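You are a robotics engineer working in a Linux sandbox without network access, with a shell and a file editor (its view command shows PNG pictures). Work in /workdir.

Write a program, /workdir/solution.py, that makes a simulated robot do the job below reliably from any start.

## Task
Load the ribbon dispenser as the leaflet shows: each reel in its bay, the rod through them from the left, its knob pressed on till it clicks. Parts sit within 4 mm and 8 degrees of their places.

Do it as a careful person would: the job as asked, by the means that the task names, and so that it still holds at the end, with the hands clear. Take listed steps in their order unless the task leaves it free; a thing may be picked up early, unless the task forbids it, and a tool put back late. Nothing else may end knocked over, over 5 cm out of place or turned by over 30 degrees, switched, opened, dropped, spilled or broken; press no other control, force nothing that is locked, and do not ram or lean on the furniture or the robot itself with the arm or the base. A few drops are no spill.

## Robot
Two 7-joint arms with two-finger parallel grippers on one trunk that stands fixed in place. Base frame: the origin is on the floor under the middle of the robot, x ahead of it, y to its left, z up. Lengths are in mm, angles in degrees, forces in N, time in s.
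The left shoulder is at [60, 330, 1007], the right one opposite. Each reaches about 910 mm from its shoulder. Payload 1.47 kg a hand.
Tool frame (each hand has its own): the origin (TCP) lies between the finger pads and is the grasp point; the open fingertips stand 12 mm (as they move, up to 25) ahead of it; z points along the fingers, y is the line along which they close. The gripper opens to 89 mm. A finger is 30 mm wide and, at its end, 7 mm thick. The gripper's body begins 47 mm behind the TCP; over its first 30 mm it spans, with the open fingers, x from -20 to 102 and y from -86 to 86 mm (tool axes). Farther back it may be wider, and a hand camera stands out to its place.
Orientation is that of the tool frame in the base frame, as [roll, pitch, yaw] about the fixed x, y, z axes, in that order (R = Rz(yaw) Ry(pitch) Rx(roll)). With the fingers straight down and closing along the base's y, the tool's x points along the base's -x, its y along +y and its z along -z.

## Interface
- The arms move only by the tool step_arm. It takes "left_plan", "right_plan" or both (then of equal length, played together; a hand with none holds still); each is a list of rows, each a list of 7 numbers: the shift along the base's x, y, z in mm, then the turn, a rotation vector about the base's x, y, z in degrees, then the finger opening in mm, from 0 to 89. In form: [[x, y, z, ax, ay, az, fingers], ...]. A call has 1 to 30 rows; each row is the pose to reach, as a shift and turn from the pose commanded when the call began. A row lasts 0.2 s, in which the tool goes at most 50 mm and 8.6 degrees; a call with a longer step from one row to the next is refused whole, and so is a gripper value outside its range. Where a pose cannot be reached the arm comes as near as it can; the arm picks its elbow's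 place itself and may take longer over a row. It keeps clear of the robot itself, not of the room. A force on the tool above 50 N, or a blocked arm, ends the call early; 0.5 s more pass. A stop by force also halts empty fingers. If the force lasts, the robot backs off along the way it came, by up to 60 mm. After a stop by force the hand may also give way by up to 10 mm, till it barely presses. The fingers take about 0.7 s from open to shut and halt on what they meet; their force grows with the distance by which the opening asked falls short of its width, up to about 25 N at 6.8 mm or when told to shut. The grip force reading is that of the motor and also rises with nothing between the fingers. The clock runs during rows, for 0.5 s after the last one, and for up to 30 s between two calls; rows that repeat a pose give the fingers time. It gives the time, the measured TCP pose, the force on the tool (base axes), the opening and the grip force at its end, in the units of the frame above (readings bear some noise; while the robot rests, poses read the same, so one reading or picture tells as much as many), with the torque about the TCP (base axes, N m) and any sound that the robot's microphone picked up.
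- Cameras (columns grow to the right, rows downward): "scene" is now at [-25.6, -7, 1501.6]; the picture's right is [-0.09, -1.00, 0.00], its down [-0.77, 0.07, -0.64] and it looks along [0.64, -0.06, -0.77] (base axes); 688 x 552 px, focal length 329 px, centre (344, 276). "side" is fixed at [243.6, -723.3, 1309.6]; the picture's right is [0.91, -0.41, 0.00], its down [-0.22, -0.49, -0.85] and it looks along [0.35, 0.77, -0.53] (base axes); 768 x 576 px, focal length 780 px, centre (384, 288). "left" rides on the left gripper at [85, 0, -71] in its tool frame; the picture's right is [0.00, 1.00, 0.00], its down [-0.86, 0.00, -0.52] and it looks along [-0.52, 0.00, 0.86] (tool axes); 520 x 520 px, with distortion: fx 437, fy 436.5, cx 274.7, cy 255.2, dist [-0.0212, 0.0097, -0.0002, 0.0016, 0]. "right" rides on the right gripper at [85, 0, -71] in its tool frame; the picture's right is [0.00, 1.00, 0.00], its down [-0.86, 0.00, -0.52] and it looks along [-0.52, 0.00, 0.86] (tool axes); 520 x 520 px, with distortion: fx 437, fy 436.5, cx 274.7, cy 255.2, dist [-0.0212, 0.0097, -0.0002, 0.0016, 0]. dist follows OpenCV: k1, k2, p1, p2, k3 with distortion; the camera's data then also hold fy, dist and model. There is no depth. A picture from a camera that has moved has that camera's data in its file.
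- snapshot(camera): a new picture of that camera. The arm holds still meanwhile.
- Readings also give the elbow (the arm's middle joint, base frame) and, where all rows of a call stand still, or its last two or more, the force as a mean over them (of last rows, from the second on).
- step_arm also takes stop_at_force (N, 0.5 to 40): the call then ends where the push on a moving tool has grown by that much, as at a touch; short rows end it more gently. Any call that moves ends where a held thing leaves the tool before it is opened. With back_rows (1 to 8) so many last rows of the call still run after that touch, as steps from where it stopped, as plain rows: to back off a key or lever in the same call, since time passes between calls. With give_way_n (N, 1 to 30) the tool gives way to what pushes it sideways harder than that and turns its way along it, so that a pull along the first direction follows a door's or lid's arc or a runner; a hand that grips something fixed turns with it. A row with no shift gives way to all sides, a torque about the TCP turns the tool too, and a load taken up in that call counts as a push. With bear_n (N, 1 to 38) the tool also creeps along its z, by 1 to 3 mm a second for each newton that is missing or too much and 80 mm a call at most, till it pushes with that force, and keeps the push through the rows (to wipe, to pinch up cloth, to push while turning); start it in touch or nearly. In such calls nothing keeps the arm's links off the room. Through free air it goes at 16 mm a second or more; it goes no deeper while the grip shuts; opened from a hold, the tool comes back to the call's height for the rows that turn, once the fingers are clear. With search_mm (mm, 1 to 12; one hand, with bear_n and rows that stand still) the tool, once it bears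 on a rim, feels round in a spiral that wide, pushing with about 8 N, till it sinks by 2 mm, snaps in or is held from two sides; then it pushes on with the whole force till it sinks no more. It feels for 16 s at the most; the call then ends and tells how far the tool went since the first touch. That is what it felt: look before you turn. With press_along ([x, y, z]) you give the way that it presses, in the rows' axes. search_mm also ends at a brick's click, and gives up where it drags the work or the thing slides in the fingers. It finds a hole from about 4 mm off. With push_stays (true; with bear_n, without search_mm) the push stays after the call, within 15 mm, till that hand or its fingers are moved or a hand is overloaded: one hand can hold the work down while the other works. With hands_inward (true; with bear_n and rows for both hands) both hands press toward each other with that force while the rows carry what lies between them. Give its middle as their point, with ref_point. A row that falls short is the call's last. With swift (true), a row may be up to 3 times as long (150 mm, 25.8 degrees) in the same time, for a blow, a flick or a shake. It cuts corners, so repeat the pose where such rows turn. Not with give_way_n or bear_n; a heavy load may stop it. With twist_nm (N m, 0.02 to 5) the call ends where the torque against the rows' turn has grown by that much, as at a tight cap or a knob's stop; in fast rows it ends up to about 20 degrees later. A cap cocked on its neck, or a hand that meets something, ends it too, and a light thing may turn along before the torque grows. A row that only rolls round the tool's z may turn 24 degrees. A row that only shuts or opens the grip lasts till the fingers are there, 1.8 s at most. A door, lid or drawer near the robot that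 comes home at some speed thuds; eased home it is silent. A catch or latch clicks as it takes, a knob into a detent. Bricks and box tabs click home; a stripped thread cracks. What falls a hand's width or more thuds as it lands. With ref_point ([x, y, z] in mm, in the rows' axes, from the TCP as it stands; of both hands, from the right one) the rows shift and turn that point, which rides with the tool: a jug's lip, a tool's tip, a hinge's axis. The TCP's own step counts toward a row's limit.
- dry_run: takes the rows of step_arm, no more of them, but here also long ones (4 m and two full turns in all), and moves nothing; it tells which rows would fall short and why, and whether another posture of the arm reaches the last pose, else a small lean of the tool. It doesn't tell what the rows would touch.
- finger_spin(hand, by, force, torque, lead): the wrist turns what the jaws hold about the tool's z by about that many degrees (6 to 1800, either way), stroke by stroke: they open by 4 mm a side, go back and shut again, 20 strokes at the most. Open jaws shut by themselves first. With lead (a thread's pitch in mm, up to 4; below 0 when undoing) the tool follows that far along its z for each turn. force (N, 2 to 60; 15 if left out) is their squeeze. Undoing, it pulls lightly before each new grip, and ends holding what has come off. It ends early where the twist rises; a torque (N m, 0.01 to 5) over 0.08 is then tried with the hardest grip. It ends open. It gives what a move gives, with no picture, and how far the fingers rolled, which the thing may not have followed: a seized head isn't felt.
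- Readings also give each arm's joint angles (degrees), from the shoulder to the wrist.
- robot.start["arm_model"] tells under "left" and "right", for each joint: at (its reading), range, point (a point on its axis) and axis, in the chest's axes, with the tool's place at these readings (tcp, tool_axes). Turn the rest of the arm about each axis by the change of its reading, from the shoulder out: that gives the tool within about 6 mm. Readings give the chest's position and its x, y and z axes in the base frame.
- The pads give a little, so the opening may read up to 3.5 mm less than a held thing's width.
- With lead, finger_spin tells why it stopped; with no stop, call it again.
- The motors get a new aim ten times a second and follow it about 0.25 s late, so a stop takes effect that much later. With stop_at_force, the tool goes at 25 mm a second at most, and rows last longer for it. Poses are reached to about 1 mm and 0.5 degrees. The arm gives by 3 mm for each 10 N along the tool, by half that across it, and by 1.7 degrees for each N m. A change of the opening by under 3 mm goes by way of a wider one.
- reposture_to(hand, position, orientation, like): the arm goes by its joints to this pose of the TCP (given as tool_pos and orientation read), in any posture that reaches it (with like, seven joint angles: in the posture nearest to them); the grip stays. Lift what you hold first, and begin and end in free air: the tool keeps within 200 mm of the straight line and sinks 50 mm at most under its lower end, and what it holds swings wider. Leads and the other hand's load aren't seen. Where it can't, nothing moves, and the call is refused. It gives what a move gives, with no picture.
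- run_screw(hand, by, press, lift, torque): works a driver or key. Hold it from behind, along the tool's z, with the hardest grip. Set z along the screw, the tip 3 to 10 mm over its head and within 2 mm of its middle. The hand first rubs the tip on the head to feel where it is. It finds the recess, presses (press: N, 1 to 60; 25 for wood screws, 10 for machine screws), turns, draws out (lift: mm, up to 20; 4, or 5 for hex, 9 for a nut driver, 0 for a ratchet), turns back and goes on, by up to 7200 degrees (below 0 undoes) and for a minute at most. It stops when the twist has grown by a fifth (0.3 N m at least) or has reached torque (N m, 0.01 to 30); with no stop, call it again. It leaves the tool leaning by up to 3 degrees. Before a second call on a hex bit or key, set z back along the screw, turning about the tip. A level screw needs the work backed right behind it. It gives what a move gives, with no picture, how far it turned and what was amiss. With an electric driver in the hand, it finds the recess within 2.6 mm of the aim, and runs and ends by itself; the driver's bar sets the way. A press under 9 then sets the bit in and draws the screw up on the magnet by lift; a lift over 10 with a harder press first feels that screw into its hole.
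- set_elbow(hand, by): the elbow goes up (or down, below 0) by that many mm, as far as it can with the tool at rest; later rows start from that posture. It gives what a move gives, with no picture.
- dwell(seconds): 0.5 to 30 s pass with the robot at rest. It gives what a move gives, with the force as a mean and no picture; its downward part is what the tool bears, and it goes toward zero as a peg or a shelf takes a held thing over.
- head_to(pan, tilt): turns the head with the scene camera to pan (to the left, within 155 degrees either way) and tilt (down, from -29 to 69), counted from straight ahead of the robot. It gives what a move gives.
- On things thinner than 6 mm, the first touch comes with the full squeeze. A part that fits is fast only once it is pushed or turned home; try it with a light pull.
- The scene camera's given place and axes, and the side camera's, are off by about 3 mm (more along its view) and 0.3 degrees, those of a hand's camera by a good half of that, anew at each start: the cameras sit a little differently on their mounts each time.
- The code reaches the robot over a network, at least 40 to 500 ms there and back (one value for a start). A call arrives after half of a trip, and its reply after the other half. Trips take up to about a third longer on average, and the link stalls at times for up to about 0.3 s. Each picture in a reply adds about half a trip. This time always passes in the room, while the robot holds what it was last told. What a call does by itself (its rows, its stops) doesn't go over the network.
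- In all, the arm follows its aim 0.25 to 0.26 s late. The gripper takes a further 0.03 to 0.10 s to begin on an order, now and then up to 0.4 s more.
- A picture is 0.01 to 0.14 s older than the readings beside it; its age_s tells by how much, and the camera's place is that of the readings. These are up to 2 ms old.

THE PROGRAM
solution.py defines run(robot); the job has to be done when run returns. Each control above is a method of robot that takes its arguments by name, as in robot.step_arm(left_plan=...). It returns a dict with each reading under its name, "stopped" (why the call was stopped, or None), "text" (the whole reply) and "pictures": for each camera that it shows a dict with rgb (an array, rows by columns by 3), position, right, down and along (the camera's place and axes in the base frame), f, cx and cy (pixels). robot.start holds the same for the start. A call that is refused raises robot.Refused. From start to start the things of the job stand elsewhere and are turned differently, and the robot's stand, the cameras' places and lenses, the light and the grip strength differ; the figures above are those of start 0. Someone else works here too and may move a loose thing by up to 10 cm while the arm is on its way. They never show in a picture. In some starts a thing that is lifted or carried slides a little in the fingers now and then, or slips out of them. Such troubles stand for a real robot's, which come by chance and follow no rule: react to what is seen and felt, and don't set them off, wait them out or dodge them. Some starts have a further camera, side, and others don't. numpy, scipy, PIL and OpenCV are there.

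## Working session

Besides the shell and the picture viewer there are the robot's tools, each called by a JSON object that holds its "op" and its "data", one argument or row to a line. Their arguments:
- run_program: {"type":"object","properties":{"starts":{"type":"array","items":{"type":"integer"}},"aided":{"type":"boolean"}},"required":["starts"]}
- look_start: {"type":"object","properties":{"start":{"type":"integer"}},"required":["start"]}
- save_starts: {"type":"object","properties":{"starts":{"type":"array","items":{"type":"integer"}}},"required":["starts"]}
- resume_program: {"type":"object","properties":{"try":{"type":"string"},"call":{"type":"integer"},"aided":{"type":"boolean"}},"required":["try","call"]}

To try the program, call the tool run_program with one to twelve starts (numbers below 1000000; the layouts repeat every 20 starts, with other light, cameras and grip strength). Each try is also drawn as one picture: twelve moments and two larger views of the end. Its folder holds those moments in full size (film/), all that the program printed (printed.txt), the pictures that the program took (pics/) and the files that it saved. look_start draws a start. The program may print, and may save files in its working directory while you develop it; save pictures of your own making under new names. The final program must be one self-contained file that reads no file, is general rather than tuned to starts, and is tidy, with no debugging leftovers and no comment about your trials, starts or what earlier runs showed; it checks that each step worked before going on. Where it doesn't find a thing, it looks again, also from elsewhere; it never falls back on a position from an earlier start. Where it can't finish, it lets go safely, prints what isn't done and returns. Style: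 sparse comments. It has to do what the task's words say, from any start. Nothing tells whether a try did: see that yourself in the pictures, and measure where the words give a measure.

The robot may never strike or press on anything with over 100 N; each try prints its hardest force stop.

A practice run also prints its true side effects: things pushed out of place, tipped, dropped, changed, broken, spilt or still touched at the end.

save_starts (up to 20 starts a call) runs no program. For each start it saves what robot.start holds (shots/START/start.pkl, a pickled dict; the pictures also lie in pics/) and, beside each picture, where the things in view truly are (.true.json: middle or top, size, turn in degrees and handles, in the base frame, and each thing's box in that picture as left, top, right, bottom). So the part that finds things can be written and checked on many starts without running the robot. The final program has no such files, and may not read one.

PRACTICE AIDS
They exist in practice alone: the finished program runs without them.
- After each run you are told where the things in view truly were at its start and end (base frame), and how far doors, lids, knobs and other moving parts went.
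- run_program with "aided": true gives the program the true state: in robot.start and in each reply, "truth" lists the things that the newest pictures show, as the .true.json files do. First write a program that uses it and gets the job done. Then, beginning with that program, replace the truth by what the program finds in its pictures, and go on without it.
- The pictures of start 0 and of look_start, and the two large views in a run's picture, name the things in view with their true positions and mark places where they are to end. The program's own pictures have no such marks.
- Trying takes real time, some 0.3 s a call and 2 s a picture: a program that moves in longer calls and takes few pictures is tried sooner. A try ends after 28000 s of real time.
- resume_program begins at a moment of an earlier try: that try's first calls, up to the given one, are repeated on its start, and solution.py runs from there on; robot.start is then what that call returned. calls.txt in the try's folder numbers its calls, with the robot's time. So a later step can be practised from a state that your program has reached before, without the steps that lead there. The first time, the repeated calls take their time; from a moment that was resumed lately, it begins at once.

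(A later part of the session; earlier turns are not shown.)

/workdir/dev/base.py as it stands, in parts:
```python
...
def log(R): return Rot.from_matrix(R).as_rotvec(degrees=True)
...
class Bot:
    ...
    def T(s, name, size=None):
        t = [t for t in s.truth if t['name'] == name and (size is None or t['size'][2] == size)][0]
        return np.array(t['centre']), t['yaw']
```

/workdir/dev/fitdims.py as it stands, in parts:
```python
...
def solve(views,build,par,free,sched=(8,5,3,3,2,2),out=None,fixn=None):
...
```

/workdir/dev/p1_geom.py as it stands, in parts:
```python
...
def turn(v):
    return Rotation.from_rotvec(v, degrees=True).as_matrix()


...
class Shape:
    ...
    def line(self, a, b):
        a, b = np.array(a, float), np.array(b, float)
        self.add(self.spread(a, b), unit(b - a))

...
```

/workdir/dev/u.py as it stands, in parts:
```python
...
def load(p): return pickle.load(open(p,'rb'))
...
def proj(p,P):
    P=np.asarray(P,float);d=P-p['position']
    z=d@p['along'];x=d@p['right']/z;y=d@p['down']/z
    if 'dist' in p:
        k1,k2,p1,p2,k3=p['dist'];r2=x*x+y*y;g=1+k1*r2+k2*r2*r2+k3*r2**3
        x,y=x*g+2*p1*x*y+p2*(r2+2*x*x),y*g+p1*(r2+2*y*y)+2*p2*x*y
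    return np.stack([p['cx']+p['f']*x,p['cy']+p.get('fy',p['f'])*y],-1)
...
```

View /workdir/v/a.png

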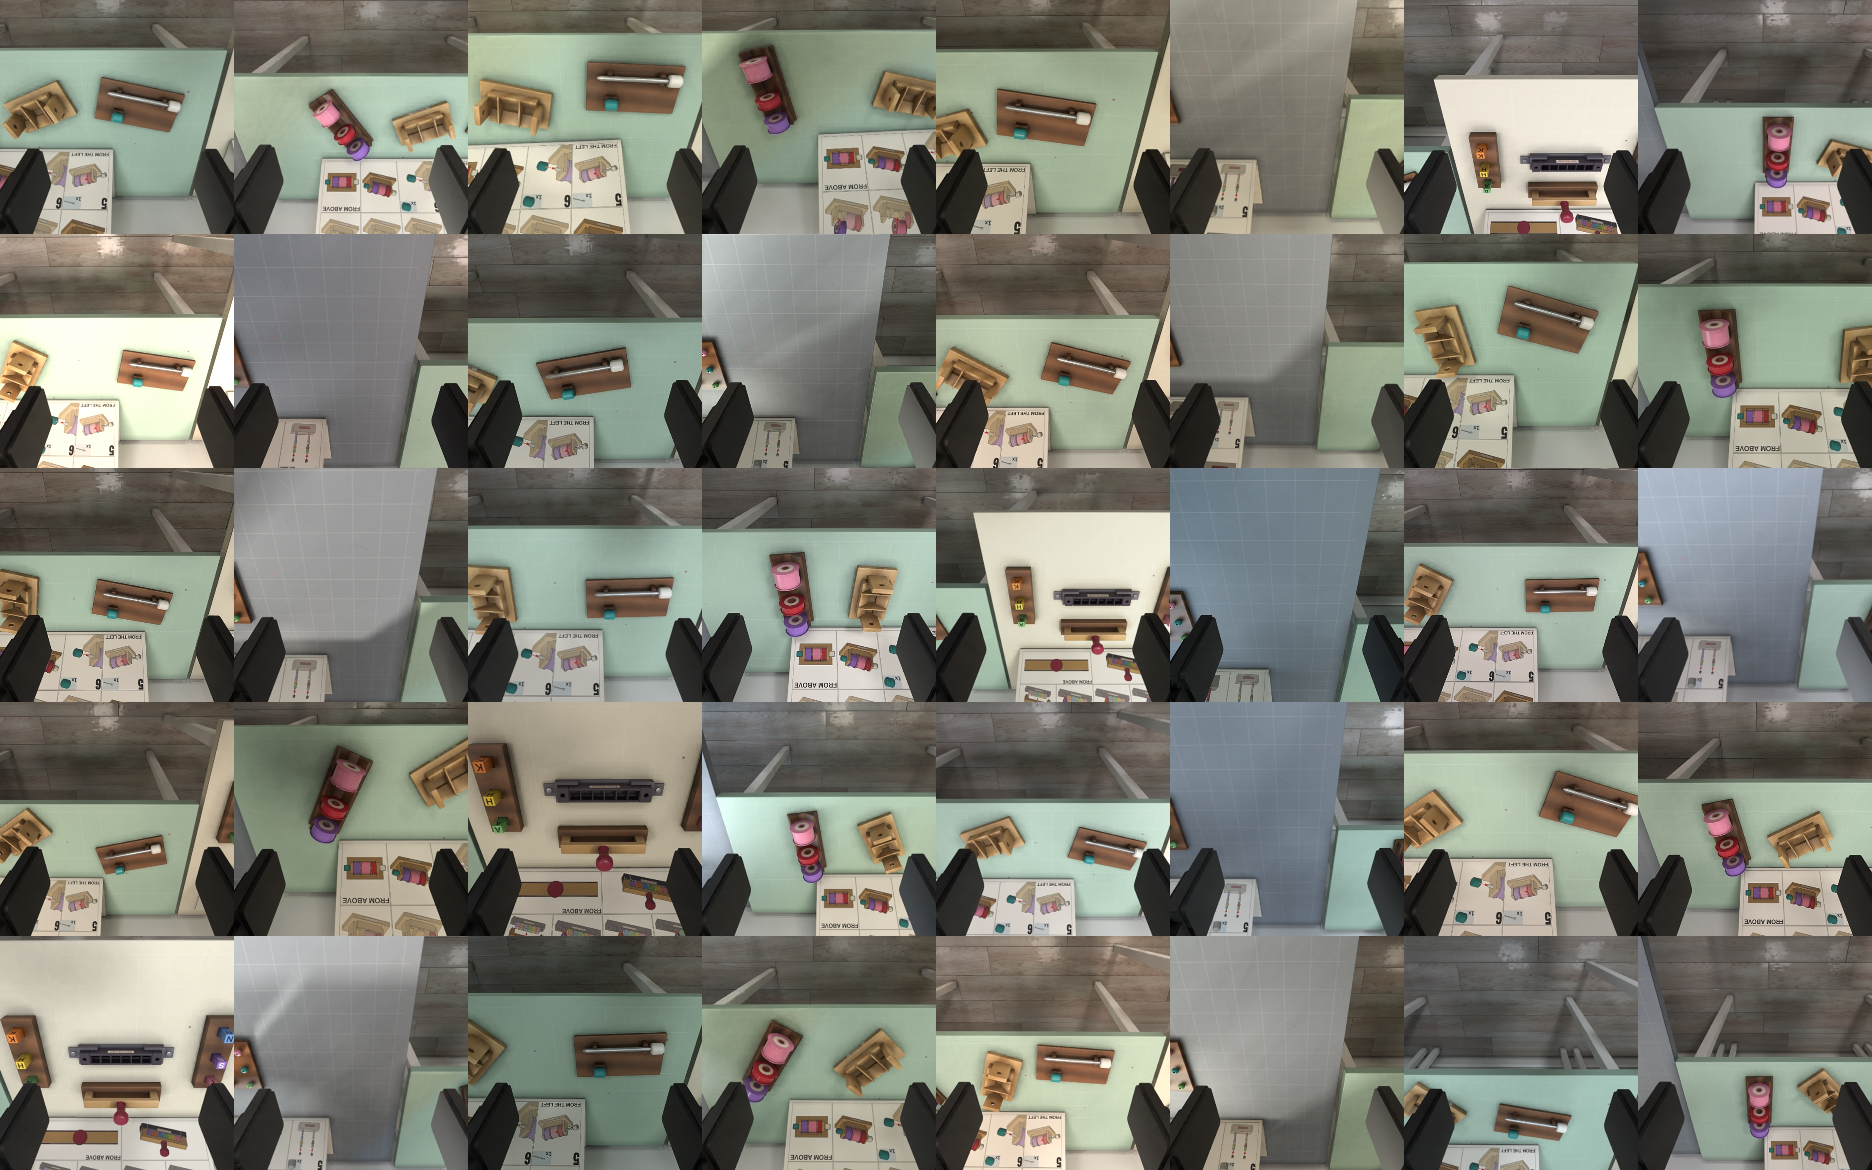

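```bash
cd /workdir; cat > dev/t2.py <<'E'
from u import *
import json,glob
import matplotlib; matplotlib.use('Agg'); import matplotlib.pyplot as plt
E
python dev/t2.py; cat > dev/t2.py <<'E'
from u import *
import json,glob
np.set_printoptions(suppress=True,linewidth=200,precision=2)
from p1_geom import *
D={}
for s in range(20):
    st=load(f'shots/{s}/start.pkl')
    for cam in('left','right','scene'):
        p=st['pictures'][cam]; T=json.load(open(f'shots/{s}/pics/000_{cam}.true.json'))['things']
        f=np.log(cv2.GaussianBlur(p['rgb'].astype(np.float32),(0,0),.7)+10)
        for t in T:
            c=np.array(t['centre']); n=t['name']; g=np.random.default_rng(0).uniform(-1,1,(60,3)); R=turn(t['yaw']*Z)
            if 'reel' in n: n={18:'red',34:'pink',26:'purple'}[t['size'][2]]; P=c+(g*[7,18,0]+[0,0,20])@R.T
            elif n=='rod knob': P=c+g*5
            elif 'stand' in n:
                P=c+(g*[60,35,0]-[0,0,21])@R.T
                D.setdefault('table',[]).append((f,proj(p,c+(g*[60,4,0]+[0,-65,-34])@R.T),cam))
            elif n=='rod rest': P=c+(g*[70,20,0]-[0,0,3])@R.T
            elif n=='leaflet': P=c+(g*[200,0,0]+[0,-95,-130]+g[:,1:2]*[0,25,45]+[0,28,50])@R.T
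            elif n=='dispenser rod':
                R=turn((t['yaw']-32.5)*Z); P=c+(g*5+[-63,0,0])@R.T; D.setdefault('shaft',[]).append((f,proj(p,c+(g*[50,2,0]+[10,0,0])@R.T),cam)); n='head'
            else: continue
            D.setdefault(n,[]).append((f,proj(p,P),cam))
img=np.full((900,1200,3),255,np.uint8)
col=dict(red=(255,0,0),pink=(255,120,200),purple=(130,0,255),table=(0,200,0),head=(120,120,120),shaft=(0,0,0),leaflet=(0,0,255)); col['rod knob']=(0,180,180); col['rod rest']=(110,50,0); col['ribbon dispenser stand']=(230,170,0)
for n,L in D.items():
    M=[]
    for f,uv,cam in L:
        uv=uv.round().astype(int); ok=(uv>=0).all(1)&(uv[:,0]<f.shape[1])&(uv[:,1]<f.shape[0])
        if cam!='scene': ok&=~((uv[:,1]>320)&(abs(uv[:,0]-275)>140))
        if ok.mean()<.8: continue
        v=f[uv[ok,1],uv[ok,0]]; a=v[:,0]-v[:,1]; b=v[:,2]-v[:,1]; M.append([np.median(a),np.median(b),np.median(v.max(1))])
        for x,y in zip(a,b): cv2.circle(img,(int(450+400*x),int(450-400*y)),1,col[n],-1)
    print(n,len(M),np.percentile(M,[5,50,95],axis=0).T.round(2).tolist())
for k in np.arange(-1,2,.5): cv2.line(img,(int(450+400*k),0),(int(450+400*k),900),(200,200,200)); cv2.line(img,(0,int(450+400*k)),(1200,int(450+400*k)),(200,200,200))
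Image.fromarray(img).save('v/a.png')
E
python dev/t2.py
```

```text
table 33 [[-0.13, -0.1, 0.02], [-0.19, -0.13, -0.07], [5.05, 5.23, 5.37]]
ribbon dispenser stand 35 [[0.19, 0.23, 0.29], [-0.43, -0.37, -0.31], [4.78, 4.92, 5.07]]
red 30 [[0.5, 1.0, 1.12], [-0.05, 0.05, 0.14], [4.78, 5.01, 5.24]]
pink 30 [[0.31, 0.44, 0.51], [0.04, 0.11, 0.17], [5.11, 5.38, 5.55]]
purple 29 [[0.12, 0.29, 0.34], [0.06, 0.44, 0.51], [4.29, 5.04, 5.32]]
shaft 36 [[-0.01, 0.04, 0.14], [-0.13, -0.06, -0.01], [4.51, 5.06, 5.29]]
head 35 [[-0.01, 0.03, 0.07], [-0.12, -0.06, -0.01], [5.04, 5.41, 5.57]]
rod knob 36 [[-0.76, -0.64, -0.31], [-0.1, -0.04, 0.02], [4.33, 4.96, 5.22]]
rod rest 32 [[0.18, 0.29, 0.36], [-0.33, -0.26, -0.11], [4.53, 4.82, 4.95]]
leaflet 6 [[0.02, 0.04, 0.09], [-0.13, -0.09, -0.04], [5.04, 5.26, 5.4]]Traceback (most recent call last):
  File "/workdir/dev/t2.py", line 3, in <module>
    import matplotlib; matplotlib.use('Agg'); import matplotlib.pyplot as plt
    ^^^^^^^^^^^^^^^^^
ModuleNotFoundError: No module named 'matplotlib'
```

View /workdir/v/a.png

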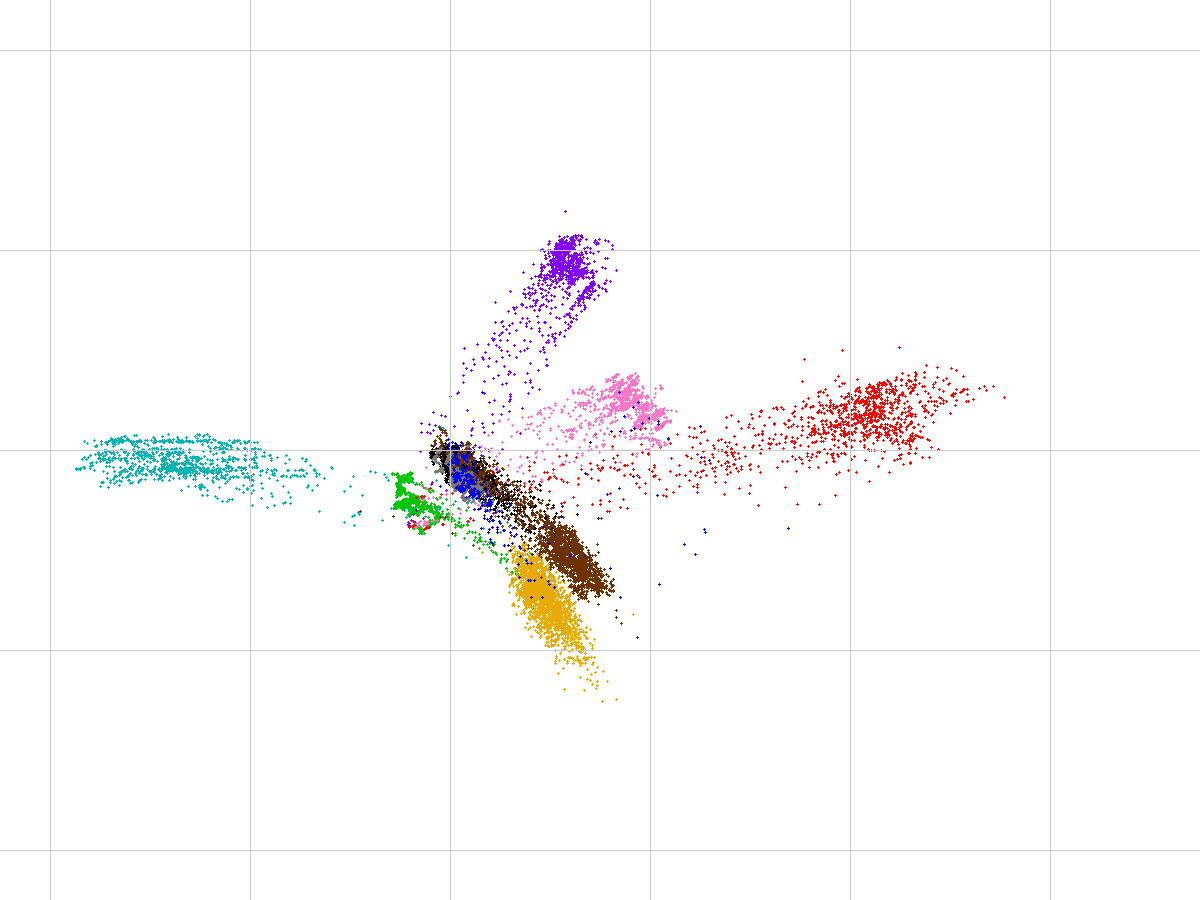

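```bash
cd /workdir; cat > dev/p1_geom.py <<'E'
"""Loads the ribbon dispenser: three reels into their bays, the rod from the left, then the knob."""
import itertools

import cv2
import numpy as np
from scipy.spatial import ConvexHull
from scipy.spatial.transform import Rotation

X, Y, Z = np.eye(3)
TABLE = 740.0

# The stand's x runs from its left wall to its right one; the x of a round part is its axis.
WALL, HOLE, DIVIDER, SEAT = 54.5, 52.0, 41.7, 50.0
REEL, KNOB, SHAFT = 27.0, 11.0, 4.0
SHOULDER, TIP = 12.0, 138.5


class Trouble(Exception):
    pass


def turn(v):
    return Rotation.from_rotvec(v, degrees=True).as_matrix()


def angles(R):
    return Rotation.from_matrix(R).as_rotvec(degrees=True)


def wrap(a):
    return (a + 180) % 360 - 180


def size(v):
    return np.linalg.norm(v, axis=-1)


def unit(v):
    return v / (size(v)[..., None] + 1e-9)


def heading(v):
    return np.degrees(np.arctan2(v[1], v[0]))


def between(a, b):
    return np.degrees(np.arctan2(size(np.cross(a, b)), a @ b))


def swing(a, b):
    """The least rotation that takes direction a to direction b."""
    return turn(unit(np.cross(a, b)) * between(a, b))


def lattice(*ranges):
    return np.stack(np.meshgrid(*ranges, indexing='ij'), -1).reshape(-1, len(ranges))


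class Pose:
    def __init__(self, p=(0, 0, 0), R=np.eye(3)):
        self.p, self.R = np.array(p, float), np.array(R, float)

    def __matmul__(self, other):
        if isinstance(other, Pose):
            return Pose(self @ other.p, self.R @ other.R)
        return np.asarray(other, float) @ self.R.T + self.p

    def __add__(self, shift):
        return Pose(self.p + shift, self.R)

    def inv(self):
        return Pose(-self.p @ self.R, self.R.T)

    def nudged(self, step):
        return Pose(self.p + step[:3], turn(step[3:]) @ self.R)

    def step_to(self, other):
        return np.r_[other.p - self.p, angles(other.R @ self.R.T)]

    @property
    def axis(self):
        return self.R[:, 0]

    @property
    def yaw(self):
        return heading(self.axis)


def flat(p, yaw):
    return Pose(p, turn(yaw * Z))


class Shape:
    """Convex solids, with points along the edges that a camera can see on them."""

    def __init__(self, step=2.0):
        self.step = step
        self.solids, self.cones = [], []
        self.points = self.tangents = self.corners = self.skin = np.zeros((0, 3))

    def add(self, points, tangents):
        self.points = np.r_[self.points, points]
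        self.tangents = np.r_[self.tangents, np.broadcast_to(tangents, points.shape)]

    def spread(self, a, b):
        n = max(1, int(size(b - a) / self.step + 0.3))
        return a + np.outer((np.arange(n) + 0.5) / n, b - a)

    def line(self, a, b):
        a, b = np.array(a, float), np.array(b, float)
        self.add(self.spread(a, b), unit(b - a))

    def ring(self, x, r, z=0.0, n=None):
        n = n or int(6.3 * r / self.step) + 6
        t = np.arange(n) * 2 * np.pi / n
        c, s = np.cos(t), np.sin(t)
        return np.c_[np.full(n, x), r * c, z + r * s], np.c_[0 * t, -s, c]

    def solid(self, corners):
        self.solids.append(np.unique(ConvexHull(corners).equations.round(5), axis=0))
        self.corners = np.r_[self.corners, corners]

    def prism(self, x0, x1, outline, edges=True):
        a, b = (np.c_[np.full(len(outline), x), outline] for x in (x0, x1))
        self.solid(np.r_[a, b])
        for i in range(len(outline) if edges else 0):
            for p, q in ((a[i - 1], a[i]), (b[i - 1], b[i]), (a[i], b[i])):
                if max(p[2], q[2]) > 0:
                    self.line(p, q)

    def box(self, x0, x1, y0, y1, z0, z1, edges=True):
        self.prism(x0, x1, [(y0, z0), (y1, z0), (y1, z1), (y0, z1)], edges)

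    def lathe(self, profile, rings):
        self.solid(np.vstack([self.ring(x, r, n=20)[0] for x, r in profile]))
        self.cones += list(zip(profile, profile[1:]))
        for i in rings:
            self.add(*self.ring(*profile[i]))

    def edges(self, eye):
        """Fixed edges, and the outlines of round surfaces as seen from eye."""
        points, tangents = [self.points], [self.tangents]
        for (x0, r0), (x1, r1) in self.cones:
            c = (r0 + (eye[0] - x0) * (r1 - r0) / (x1 - x0)) / (size(eye[1:]) + 1e-9)
            if abs(c) < 1:
                for t in np.arctan2(eye[2], eye[1]) + np.array([-1, 1]) * np.arccos(c):
                    out = np.array([0, np.cos(t), np.sin(t)])
                    a, b = x0 * X + r0 * out, x1 * X + r1 * out
                    points.append(self.spread(a, b))
                    tangents.append(np.broadcast_to(unit(b - a), points[-1].shape))
        return np.vstack(points), np.vstack(tangents)

    def hides(self, eye, points, grow=-0.25):
        hidden = np.zeros(len(points), bool)
        for planes in self.solids:
            start = planes[:, :3] @ eye + planes[:, 3] - grow
            rate = (points - eye) @ planes[:, :3].T + 1e-9
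            t = -start / rate
            hidden |= np.where(rate < 0, t, 0).max(1) < np.where(rate > 0, t, 1).min(1)
        return hidden

    def distance(self, points):
        return min((points @ s[:, :3].T + s[:, 3]).max(1).min() for s in self.solids)


class Body:
    """A thing of the job; one that is held or loaded rides with its carrier."""

    level = False
    grip = (-12.0, 12.0)

    def __init__(self, name, step):
        self.name, self.shape = name, Shape(step)
        self.local = self.carrier = None

    @property
    def pose(self):
        return self.carrier.pose @ self.local if self.carrier else self.local

    @pose.setter
    def pose(self, pose):
        self.local = self.carrier.pose.inv() @ pose if self.carrier else pose

    def ride(self, carrier):
        pose, self.carrier = self.pose, carrier
        self.pose = pose


class Stand(Body):
    level, radius, middle, tint = True, 45.0, 25.0, (0.24, -0.39, 0.07, 0.12)

    def __init__(self):
        super().__init__('stand', 2.5)
        s = self.shape
        s.box(-68, 68, -42, 42, 0, 13)
        for side, divider in ((-1, -23.3), (1, 15.35)):
            s.box(side * 44.5, side * WALL, -19.8, 19.8, 13, 67.7)
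            rail = [(9.2, 13), (30, 13), (30, 35.3), (26.1, 35.3), (9.2, 21.1)]
            s.prism(-44.4, 44.4, np.array(rail) * (side, 1))
            s.box(divider - 1.4, divider + 1.4, -30, 30, 13, DIVIDER)
            for x in (44.5, WALL):
                s.add(*s.ring(side * x, 5.8, HOLE))
        s.skin = np.r_[lattice(np.linspace(-62, 62, 7), [-36, 36], [10]),
                       lattice([-50, 50], [-14, 14], [20, 40, 62])]

    def lies(self):
        return [(turn(yaw * Z), [0.0]) for yaw in range(0, 360, 6)]


class Leaflet(Body):
    level, radius, middle, tint = True, 130.0, 130.0, (0.04, -0.08, 0.07, 0.08)

    def __init__(self):
        super().__init__('leaflet', 8.0)
        s = self.shape
        s.prism(-210, 210, [(0, 0), (143, 265), (195, 265), (195, 0)], edges=False)
        face = [(-209, 0, 1), (-209, 143, 265), (209, 143, 265), (209, 0, 1)]
        for i in range(4):
            s.line(face[i - 1], face[i])
        s.skin = np.array([(x, 143 * t, 265 * t) for x, t in lattice(np.linspace(-195, 195, 9), [0.04, 0.45, 0.95])])


class Reel(Body):
    radius, middle = REEL, 35.0

    def __init__(self, name, width, bay, tint):
        super().__init__(name, 2.5)
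        self.half, self.bay, self.tint = width / 2, bay, tint
        self.grip = (-self.half, self.half)
        s, inner = self.shape, self.half - 1.5
        for side in (-1, 1):
            s.lathe(sorted([(side * self.half, REEL), (side * inner, REEL)]), [0, 1])
            for r in (5.7, 8.8, 16):
                s.add(*s.ring(side * self.half, r))
        s.lathe([(-inner, 24.2), (inner, 24.2)], [])
        s.skin = np.vstack([s.ring(x * inner, 22, n=12)[0] for x in (-1, 0, 1)])

    def lies(self):
        rolling = [(turn(yaw * Z), [27, 38, 50]) for yaw in range(0, 180, 10)]
        leaning = [(turn(yaw * Z) @ turn(pitch * Y), [30, 48, 66])
                   for yaw in range(0, 360, 20) for pitch in (25, 55)]
        return rolling + leaning + [(turn(90 * Y), self.half + np.array([0, 12, 24]))]


class Rod(Body):
    radius, middle, tint = KNOB, 22.0, (0.035, -0.065, 0.06, 0.08)

    def __init__(self):
        super().__init__('rod', 2.5)
        s = self.shape
        s.lathe([(-12, 7.8), (-9.3, KNOB), (9.3, KNOB), (SHOULDER, 7.8)], [0, 3])
        s.lathe([(SHOULDER, SHAFT), (TIP - 6.4, SHAFT), (TIP, 1.8)], [])
        s.add(*s.ring(TIP, 1.8, n=16))
        s.skin = np.r_[s.ring(-6, 7, n=6)[0], s.ring(6, 7, n=6)[0], np.outer(np.linspace(20, 130, 12), X)]

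    def lies(self):
        return [(turn(yaw * Z) @ turn(1.5 * Y), [12, 26]) for yaw in np.arange(0, 360, 2.5)]


class Knob(Body):
    """Its hole opens toward its x."""

    radius, middle, tint = KNOB, 20.0, (-0.64, -0.04, 0.2, 0.1)

    def __init__(self):
        super().__init__('knob', 1.5)
        s = self.shape
        s.lathe([(-12, 8.1), (-9.1, KNOB), (9.1, KNOB), (12, 8.1)], [0, 1, 2, 3])
        s.skin = np.r_[s.ring(-8, 8.5, n=8)[0], s.ring(8, 8.5, n=8)[0]]

    def lies(self):
        return [(turn(yaw * Z), [11, 23]) for yaw in range(0, 180, 15)] + [(turn(90 * Y), [12, 22])]
E
cat > dev/p2_see.py <<'E'
from p1_geom import *  #DEV


class Camera:
    def __init__(self, name):
        self.name = name
        self.error = Pose()


class View:
    """One picture, with the means to find and measure bodies in it."""

    def __init__(self, picture, camera, given, bodies, hands):
        self.camera, self.given, self.bodies, self.hands = camera, given, bodies, hands
        self.f = np.array([picture['f'], picture.get('fy', picture['f'])], float)
        self.c = np.array([picture['cx'], picture['cy']], float)
        rgb = np.asarray(picture['rgb'], np.float32)
        self.extent = np.array(rgb.shape[1::-1])
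        if 'dist' in picture:
            K = np.r_[np.c_[np.diag(self.f), self.c], [Z]]
            maps = cv2.initUndistortRectifyMap(K, np.array(picture['dist'], float), None, K,
                                               rgb.shape[1::-1], cv2.CV_32FC1)
            rgb = cv2.remap(rgb, *maps, cv2.INTER_CUBIC, borderMode=cv2.BORDER_REPLICATE).clip(0, 255)
        self.rgb = rgb  #DEV
        self.light = cv2.GaussianBlur((rgb / 255) ** 2.2, (0, 0), 0.7)
        log = np.log(cv2.GaussianBlur(rgb, (0, 0), 0.9) + 10)
        self.chroma, self.bright = log[..., ::2] - log[..., 1:2], log.mean(2)

    @property
    def pose(self):
        return self.given @ self.camera.error

    def project(self, points):
        q = self.pose.inv() @ points
        return q[..., :2] / np.maximum(q[..., 2:], 1) * self.f + self.c

    def cast(self, pixel, z):
        pose = self.pose
        ray = pose.R @ np.r_[(pixel - self.c) / self.f, 1]
        return pose.p + ray * (z - pose.p[2]) / min(ray[2], -0.05)

    def scale(self, point):
        return self.f[0] / max((self.pose.inv() @ point)[2], 50)

    def sample(self, image, uv):
        u, v = np.clip(np.round(uv), 0, self.extent - 1).astype(int).T
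        return image[v, u]

    def shows(self, points, but=None):
        eye, uv = self.pose.p, self.project(points)
        seen = ((uv > 5) & (uv < self.extent - 6)).all(1)
        covers = [(b.shape, b.pose, -0.25) for b in self.bodies if b.local and b is not but]
        for shape, pose, grow in covers + [(shape, pose, 1.5) for shape, pose in self.hands]:
            back = pose.inv()
            seen[seen] = ~shape.hides(back @ eye, back @ points[seen], grow)
        return seen

    def outline(self, body, pose, alone=False):
        """The body's edge points that should show, their pixels and their normals in the picture."""
        eye = pose.inv() @ self.pose.p
        points, tangents = body.shape.edges(eye)
        seen = ~body.shape.hides(eye, points)
        if not alone:
            seen[seen] = self.shows(pose @ points[seen], body)
        points, ahead = pose @ points[seen], pose @ (points + 0.1 * tangents)[seen]
        uv = self.project(points)
        return points, uv, unit(self.project(ahead) - uv)[:, ::-1] * (-1, 1)

    def edges(self, uv, normal, reach):
        """How far along each normal the likeliest edge lies, and how clear it is."""
        offsets = np.arange(-reach - 1.5, reach + 1.6, 0.5)
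        profile = 0
        for aside in (-1.5, 0, 1.5):
            at = (uv + aside * normal[:, ::-1] * (-1, 1))[:, None] + offsets[:, None] * normal[:, None]
            at = at.astype(np.float32)
            profile += cv2.remap(self.light, at[..., 0], at[..., 1], cv2.INTER_CUBIC,
                                 borderMode=cv2.BORDER_REPLICATE)
        slope = size(profile[:, 2:] - profile[:, :-2])
        before, here, after = slope[:, :-2], slope[:, 1:-1], slope[:, 2:]
        contrast = here / (size(profile[:, 2:-2]) + 0.1)
        clear = np.where((here >= before) & (here > after), contrast / (contrast + 0.08), 0)
        best = (clear * np.exp(-1.4 * (offsets[2:-2] / reach) ** 2)).argmax(1)
        at = np.arange(len(uv)), best
        fine = (before[at] - after[at]) / (before[at] - 2 * here[at] + after[at] - 1e-9)
        return offsets[2:-2][best] + 0.25 * np.clip(fine, -1, 1), clear[at]

    def colour(self, tint):
        like = np.clip(2 - size((self.chroma - tint[:2]) / tint[2:]), 0, 1)
        if size(np.array(tint[:2])) < 0.2:
            like *= np.clip((self.bright - np.percentile(self.bright, 80) + 0.9) * 2, 0, 1)
        return like.astype(np.float32)

    def match(self, body):
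        """From 0 to 1: how well the picture bears out the body's pose."""
        _, uv, normal = self.outline(body, body.pose)
        skin = body.pose @ body.shape.skin
        skin = skin[self.shows(skin, body)]
        if len(uv) < 15 or len(skin) < 3:
            return 0.0
        offset, clear = self.edges(uv, normal, 2)
        tinted = self.sample(self.colour(body.tint), self.project(skin)).mean()
        return (clear * np.exp(-0.5 * offset ** 2)).mean() * min(1, 0.3 + 1.4 * tinted)

    def spots(self, body, near, within, most):
        """Places on the table where there is a patch of the body's colour and size."""
        like, r = self.colour(body.tint), body.radius * self.scale(near)
        patch = cv2.GaussianBlur(like, (0, 0), 0.6 * r) - cv2.GaussianBlur(like, (0, 0), 1.5 * r)
        peaks = (patch > 0.06) & (patch >= cv2.dilate(patch, np.ones((int(r) * 2 + 1,) * 2)))
        v, u = np.nonzero(peaks)
        places = [self.cast(np.array([u[i], v[i]]), TABLE + body.middle) for i in np.argsort(-patch[v, u])]
        places = [p for p in places if size((p - near)[:2]) < within]
        return [p for p in places if self.shows(p[None] + 8 * Z, body)[0]][:most]

    def evidence(self, body, blur):
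        """Maps of edges in eight directions, and one of the body's colour."""
        feature = np.dstack([self.bright, 1.5 * self.chroma]).astype(np.float32)
        gx, gy = (cv2.Sobel(feature, cv2.CV_32F, *d) / 8 for d in ((1, 0), (0, 1)))
        along = [size(gx * np.cos(t) + gy * np.sin(t)) for t in np.arange(8) * np.pi / 8]
        maps, kernel = [], np.ones((int(blur) * 2 + 1,) * 2)
        for i in range(8):
            edge = np.maximum(along[i] - along[i - 4], 0).astype(np.float32)
            maps.append(cv2.GaussianBlur(cv2.dilate(edge / (edge + 0.03), kernel), (0, 0), blur))
        return np.array(maps + [self.colour(body.tint)])

    def guesses(self, body, maps, spot, lies, span, step):
        """The best place round a spot for each way the body may lie."""
        camera, found = self.pose, []
        square = lattice(*[np.arange(-span, span + 0.1, step)] * 2, [0])
        for R, heights in lies:
            rise = body.middle if isinstance(body, Stand) else 0
            centres = [self.cast(self.project(spot), TABLE + h + rise) - rise * Z for h in heights]
            places = np.vstack([square + c for c in centres])
            pose = Pose(np.mean(centres, 0), R)
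            points, _, normal = self.outline(body, pose, alone=True)
            skip = len(points) // 100 + 1
            kind = np.round(np.arctan2(normal[::skip, 1], normal[::skip, 0]) * 8 / np.pi).astype(int) % 8
            n, m = len(kind), len(body.shape.skin)
            spokes = (np.r_[points[::skip], pose @ body.shape.skin] - pose.p) @ camera.R
            q = (camera.inv() @ places).astype(np.float32)[:, None] + spokes.astype(np.float32)
            u, v = (np.clip(q[..., i] / q[..., 2] * self.f[i] + self.c[i] + 0.5, 0, self.extent[i] - 1).astype(int)
                    for i in (0, 1))
            score = maps[np.r_[kind, [8] * m], v, u] @ np.r_[[1 / n] * n, [0.4 / m] * m]
            found.append((score.max(), Pose(places[score.argmax()], R)))
        return found

    def choose(self, body, guesses, reach, needed=0.3):
        before, best = body.local, (needed, None)
        for _, pose in sorted(guesses, key=lambda guess: -guess[0])[:10]:
            body.pose = pose
            fit([body], [self], (reach, reach, 3, 2))
            best = max(best, (self.match(body), body.local), key=lambda pair: pair[0])
        body.local = best[1] or before
        self.best = best[0]  #DEV
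        return best[1] is not None

    def find(self, body, near, within):
        step = 4.0 if body.level else 2.5
        blur = max(1.0, 0.5 * step * self.scale(near))
        maps, guesses = self.evidence(body, blur), []
        for spot in self.spots(body, near, within, 6 if isinstance(body, Rod) else 2):
            guesses += self.guesses(body, maps, spot, body.lies(), 0.7 * body.radius, step)
        return self.choose(body, guesses, max(3, 2 * blur))

    def find_leaflet(self, leaflet, near):
        lies = [(turn(yaw * Z), [0.0]) for yaw in range(-105, -74, 3)]
        guesses = self.guesses(leaflet, self.evidence(leaflet, 1.5), near, lies, 220, 6)
        return self.choose(leaflet, guesses, 3, 0.25)


def fit(bodies, views, reaches=(4, 3, 2, 2), camera=None):
    """Moves the bodies, and the camera on its mount if one is given, till model and picture edges agree."""
    n = 6 * len(bodies)
    slack = [(20, 20, 0.01, 0.01, 0.01, 20) if b.level else (10, 10, 10, 8, 8, 8) for b in bodies]
    prior = 1 / np.r_[np.ravel(slack), 2.5, 2.5, 2.5, 0.25, 0.25, 0.25] ** 2
    for reach in reaches:
        rows, misses, weights = [np.zeros((0, n + 6))], [[]], [[]]
        for view, (i, body) in itertools.product(views, enumerate(bodies)):
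            points, uv, normal = view.outline(body, body.pose)
            if len(uv):
                offset, clear = view.edges(uv, normal, reach)
                q, lean = view.pose.inv() @ points, normal * view.f
                pull = np.c_[lean, -(lean * q[:, :2]).sum(1) / q[:, 2]] / q[:, 2:]
                outer = pull @ view.pose.R.T
                row = np.zeros((len(uv), n + 6))
                row[:, 6 * i:6 * i + 6] = np.c_[outer, np.radians(np.cross(points - body.pose.p, outer))]
                if view.camera is camera:
                    row[:, n:] = -np.c_[pull, np.radians(np.cross(q, pull))]
                rows.append(row)
                misses.append(offset)
                weights.append(clear ** 2)
        J, miss, weight = np.vstack(rows), np.concatenate(misses), np.concatenate(weights)
        moved, step = np.zeros(n + 6), np.zeros(n + 6)
        if camera:
            moved[n:] = Pose().step_to(camera.error)
        for width in np.geomspace(reach, max(0.5, reach / 5), 5):
            JW = J.T * (weight / (1 + ((miss - J @ step) / width) ** 2) / max(1, reach / 2) ** 2)
            step = np.linalg.solve(JW @ J + np.diag(prior), JW @ miss - prior * moved)
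        for body, pose in [(b, b.pose.nudged(step[6 * i:6 * i + 6])) for i, b in enumerate(bodies)]:
            body.pose = pose
        if camera:
            camera.error = camera.error @ Pose().nudged(step[n:])


def fingertip(gap):
    return np.interp(gap, (0, 22, 54, 62, 75, 89), (24.5, 25, 22.2, 21, 17.5, 12))


def hand_boxes(gap):
    """The gripper as boxes in the tool frame; the first two are the ends of the fingers."""
    tip, y = fingertip(gap), gap / 2
    boxes = [(-15, 15, y, y + 7, tip - 22, tip), (-15, 15, y, y + 17, tip - 45, tip - 16),
             (-20, 20, y, y + 42, -80, tip - 45)]
    boxes = [(x0, x1, side * y0, side * y1, z0, z1) for x0, x1, y0, y1, z0, z1 in boxes for side in (1, -1)]
    return boxes + [(-40, 40, -50, 50, -110, -60), (-50, 50, -50, 50, -300, -100),
                    (-78, -40, -30, 30, -155, -95), (50, 102, -16, 16, -100, -55)]


def hand_shape(gap, parts):
    shape = Shape()
    for box in hand_boxes(gap)[:parts]:
        shape.box(*box, edges=False)
    return shape


def hand_points(gap):
    return np.vstack([lattice(*[np.linspace(a, b, int(abs(b - a) / (6 if i < 2 else 20)) + 2)
                                for a, b in np.reshape(box, (3, 2))]) for i, box in enumerate(hand_boxes(gap))])


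def make_parts():  #DEV
    return [Stand(), Reel('red reel', 18, -34.6, (1.0, 0.07, 0.25, 0.12)), Reel('pink reel', 34, -4.0, (0.43, 0.11, 0.11, 0.09)), Reel('purple reel', 26, 30.6, (0.28, 0.44, 0.11, 0.14)), Rod(), Knob(), Leaflet()]  #DEV
E
cat > dev/tu.py <<'E'
from u import *
from p2_see import *
import json,time
np.set_printoptions(suppress=True,linewidth=200,precision=2)
def campose(p):
    return Pose(p['position'],Rotation.from_matrix(np.c_[p['right'],p['down'],p['along']]).as_matrix())
def toolpose(r,h): return Pose(r[h+'_tool_pos'],Rotation.from_euler('xyz',r[h+'_orientation'],degrees=True).as_matrix())
def mkview(p,cam,r,bodies,camera=None):
    hands=[(hand_shape(r[h+'_finger_gap'],6 if h==cam else 10),toolpose(r,h)) for h in('left','right')]
    return View(p,camera or Camera(cam),campose(p),bodies,hands)
def truth(T,b):
    for t in T:
        n=t['name']
        if 'reel' in n: n={18:'red',34:'pink',26:'purple'}[t['size'][2]]+' reel'
        n={'ribbon dispenser stand':'stand','dispenser rod':'rod','rod knob':'knob'}.get(n,n)
        if n==b.name:
            c=np.array(t['centre']); y=t['yaw']
            if n=='stand': c[2]-=34
            if n=='rod': y-=32.5; c=c-63*turn(y*Z)@X
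            if n=='leaflet': c=c-133*Z-97*turn(y*Z)@Y
            return flat(c,y)
def draw(v,bodies,s=2,crop=None):
    im=cv2.resize(v.rgb.astype(np.uint8),None,fx=s,fy=s,interpolation=cv2.INTER_CUBIC)
    U=[]
    for b in bodies:
        if b.local is None: continue
        uv=v.outline(b,b.pose)[1]; U.append(uv)
        for q in uv: cv2.circle(im,tuple(np.round((q+.5)*s-.5).astype(int).tolist()),1,(0,0,255) if b.name in('stand','leaflet','rod') else (255,255,0),-1)
    if crop and U and len(np.vstack(U)):
        c=(np.vstack(U).min(0)+np.vstack(U).max(0))*s/2; a=np.clip(c-crop//2,0,v.extent*s-crop).astype(int); im=im[a[1]:a[1]+crop,a[0]:a[0]+crop]
    return im
E
cat > dev/t3.py <<'E'
from tu import *
import sys
for s in map(int,sys.argv[1:]):
    st=load(f'shots/{s}/start.pkl')
    for cam in('scene','left','right'):
        B=make_parts(); v=mkview(st['pictures'][cam],cam,st,B); T=json.load(open(f'shots/{s}/pics/000_{cam}.true.json'))['things']
        out=[]
        if cam=='scene':
            sp=v.spots(B[0],np.array([600,-50,765.]),350,3); t0=time.time(); ok=v.find_leaflet(B[6],np.r_[sp[0][:2]+[150,0],TABLE]) if sp else False; t=truth(T,B[6])
            out.append(f'leaf {ok} {v.best:.2f} {B[6].pose.p.round() if ok else ""} {B[6].pose.yaw if ok else 0:.1f} {t.p.round() if t else ""} {time.time()-t0:.1f}s')
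            for b in B[:6]:
                t=truth(T,b)
                if t: out.append(f'{b.name} {[int(size((p-t.p)[:2])) for p in v.spots(b,np.array([600,-50,765.]),450,3)]}')
        else:
          for b in B[:6]:
            t=truth(T,b)
            if t and v.shows(t.p[None]+10*Z,b)[0]:
                t0=time.time(); ok=v.find(b,t.p+[30,-40,0],150)
                out.append(f'{b.name} {v.best:.2f} '+(f'{(b.pose.p-t.p).round().astype(int)} {between(b.pose.axis,t.axis):.0f}' if ok else 'NONE')+f' {time.time()-t0:.1f}s')
        print(s,cam,' | '.join(out))
E
python dev/t3.py 0 1 2 3 4 5 6 7 8 9
```

```text
0 scene leaf True 0.78 [ 697. -142.  740.] -90.3  1.3s | stand [17, 470, 234] | red reel [7] | pink reel [9] | purple reel [7] | rod [6, 162, 152] | knob [1]
0 left stand 0.59 [ 2 -2  0] 0 1.8s | rod 0.58 [ 125 -142   -1] 10 3.9s | knob 0.52 [ 0 -3 -2] 87 0.8s
0 right stand 0.57 [-3 -1  0] 0 1.8s | red reel 0.64 [-2 -1 -3] 179 1.9s | pink reel 0.60 [ 1 -2 -8] 179 1.4s | purple reel 0.65 [-1 -1 -3] 179 2.0s
1 scene leaf True 0.71 [645.  24. 740.] -86.4 [637.  21. 740.] 1.6s | stand [19, 255, 273] | red reel [16] | pink reel [14, 109] | purple reel [14] | rod [7, 697, 641] | knob [6]
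1 left stand 0.54 [-1 -1  0] 0 1.8s | rod 0.67 [-1  0  1] 0 3.9s | knob 0.52 [ 5  1 -9] 6 0.8s
1 right stand 0.54 [-4  3  0] 1 2.1s | red reel 0.58 [-1  3 -4] 180 1.4s | pink reel 0.60 [ 0  2 -4] 180 1.5s | purple reel 0.63 [ 2  2 -8] 179 1.6s
2 scene leaf True 0.76 [703. -40. 740.] -89.8  1.2s | stand [10, 222, 263] | red reel [22] | pink reel [17, 118] | purple reel [18] | rod [8, 525, 152] | knob [6]
2 left stand 0.61 [ 0 -1  0] 0 1.4s | rod 0.61 [ 134 -118  -14] 3 3.8s | knob 0.61 [-1  1  1] 2 0.8s
2 right 
3 scene leaf True 0.69 [821.  10. 740.] -91.0  1.3s | stand [1, 261] | red reel [30] | pink reel [26] | purple reel [31] | rod [17, 123, 594] | knob [14]
3 left 
3 right red reel 0.56 [-15   1  14] 4 1.3s | pink reel 0.62 [-3  1  3] 178 1.4s | purple reel 0.69 [ 1  1 -2] 178 1.9s
4 scene leaf True 0.75 [757. -48. 740.] -90.0  1.3s | stand [29, 273, 387] | red reel [21] | pink reel [19, 120] | purple reel [20] | rod [13, 687, 724] | knob [7]
4 left stand 0.58 [1 1 0] 0 1.6s | rod 0.48 [ 7  4 -4] 5 3.8s | knob 0.60 [-2  0  2] 2 0.8s
4 right 
5 scene leaf True 0.79 [759. -95. 740.] -90.2  1.3s | stand [10, 270] | red reel [20] | pink reel [16, 118] | purple reel [18] | rod [214, 158, 514] | knob [7]
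5 left rod 0.62 [ 4  1 -6] 1 3.7s | knob 0.63 [ 4  0 -6] 2 0.8s
5 right 
6 scene leaf True 0.78 [752. -99. 740.] -89.6  1.3s | stand [16, 213, 177] | red reel [16] | pink reel [12] | purple reel [18] | rod [330, 604, 724] | knob [5]
6 left rod 0.53 [ 4  2 -8] 2 3.6s | knob 0.56 [  9   1 -17] 101 0.7s
6 right 
7 scene leaf True 0.75 [656. -96. 740.] -89.8 [647. -95. 740.] 1.3s | stand [10, 222, 268] | red reel [18] | pink reel [15] | purple reel [15] | rod [5, 697, 131] | knob [4]
7 left stand 0.60 [-2  1  0] 0 1.9s | rod 0.65 [ 0  1 -1] 1 3.4s | knob 0.58 [  4   0 -11] 4 0.8s
7 right stand 0.30 NONE 0.3s | red reel 0.64 [-5  2  2] 179 1.3s | pink reel 0.68 [-5  2  2] 179 1.4s | purple reel 0.69 [-3  1  1] 179 1.8s
8 scene leaf True 0.74 [737.  31. 740.] -89.3  1.3s | stand [6, 281] | red reel [26] | pink reel [26] | purple reel [24] | rod [10, 155, 718] | knob [12]
8 left stand 0.69 [ 0 -1  0] 0 1.6s | rod 0.63 [ 93 -47   1] 16 3.7s | knob 0.65 [ 145 -101   -4] 11 0.9s
8 right 
9 scene leaf True 0.73 [708. -58. 740.] -90.1 [697. -45. 740.] 1.3s | stand [6] | red reel [20] | pink reel [20] | purple reel [16] | rod [10, 182, 158] | knob [7]
9 left stand 0.60 [ 1 -2  0] 0 1.7s | rod 0.55 [ 111 -132    1] 2 3.8s | knob 0.59 [-2  0  3] 4 0.8s
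9 right stand 0.58 [-4 -3  0] 0 2.1s | red reel 0.69 [-1 -3 -4] 180 1.4s | pink reel 0.71 [-1 -2 -4] 179 1.4s | purple reel 0.72 [ 0 -2 -4] 179 1.9s
```

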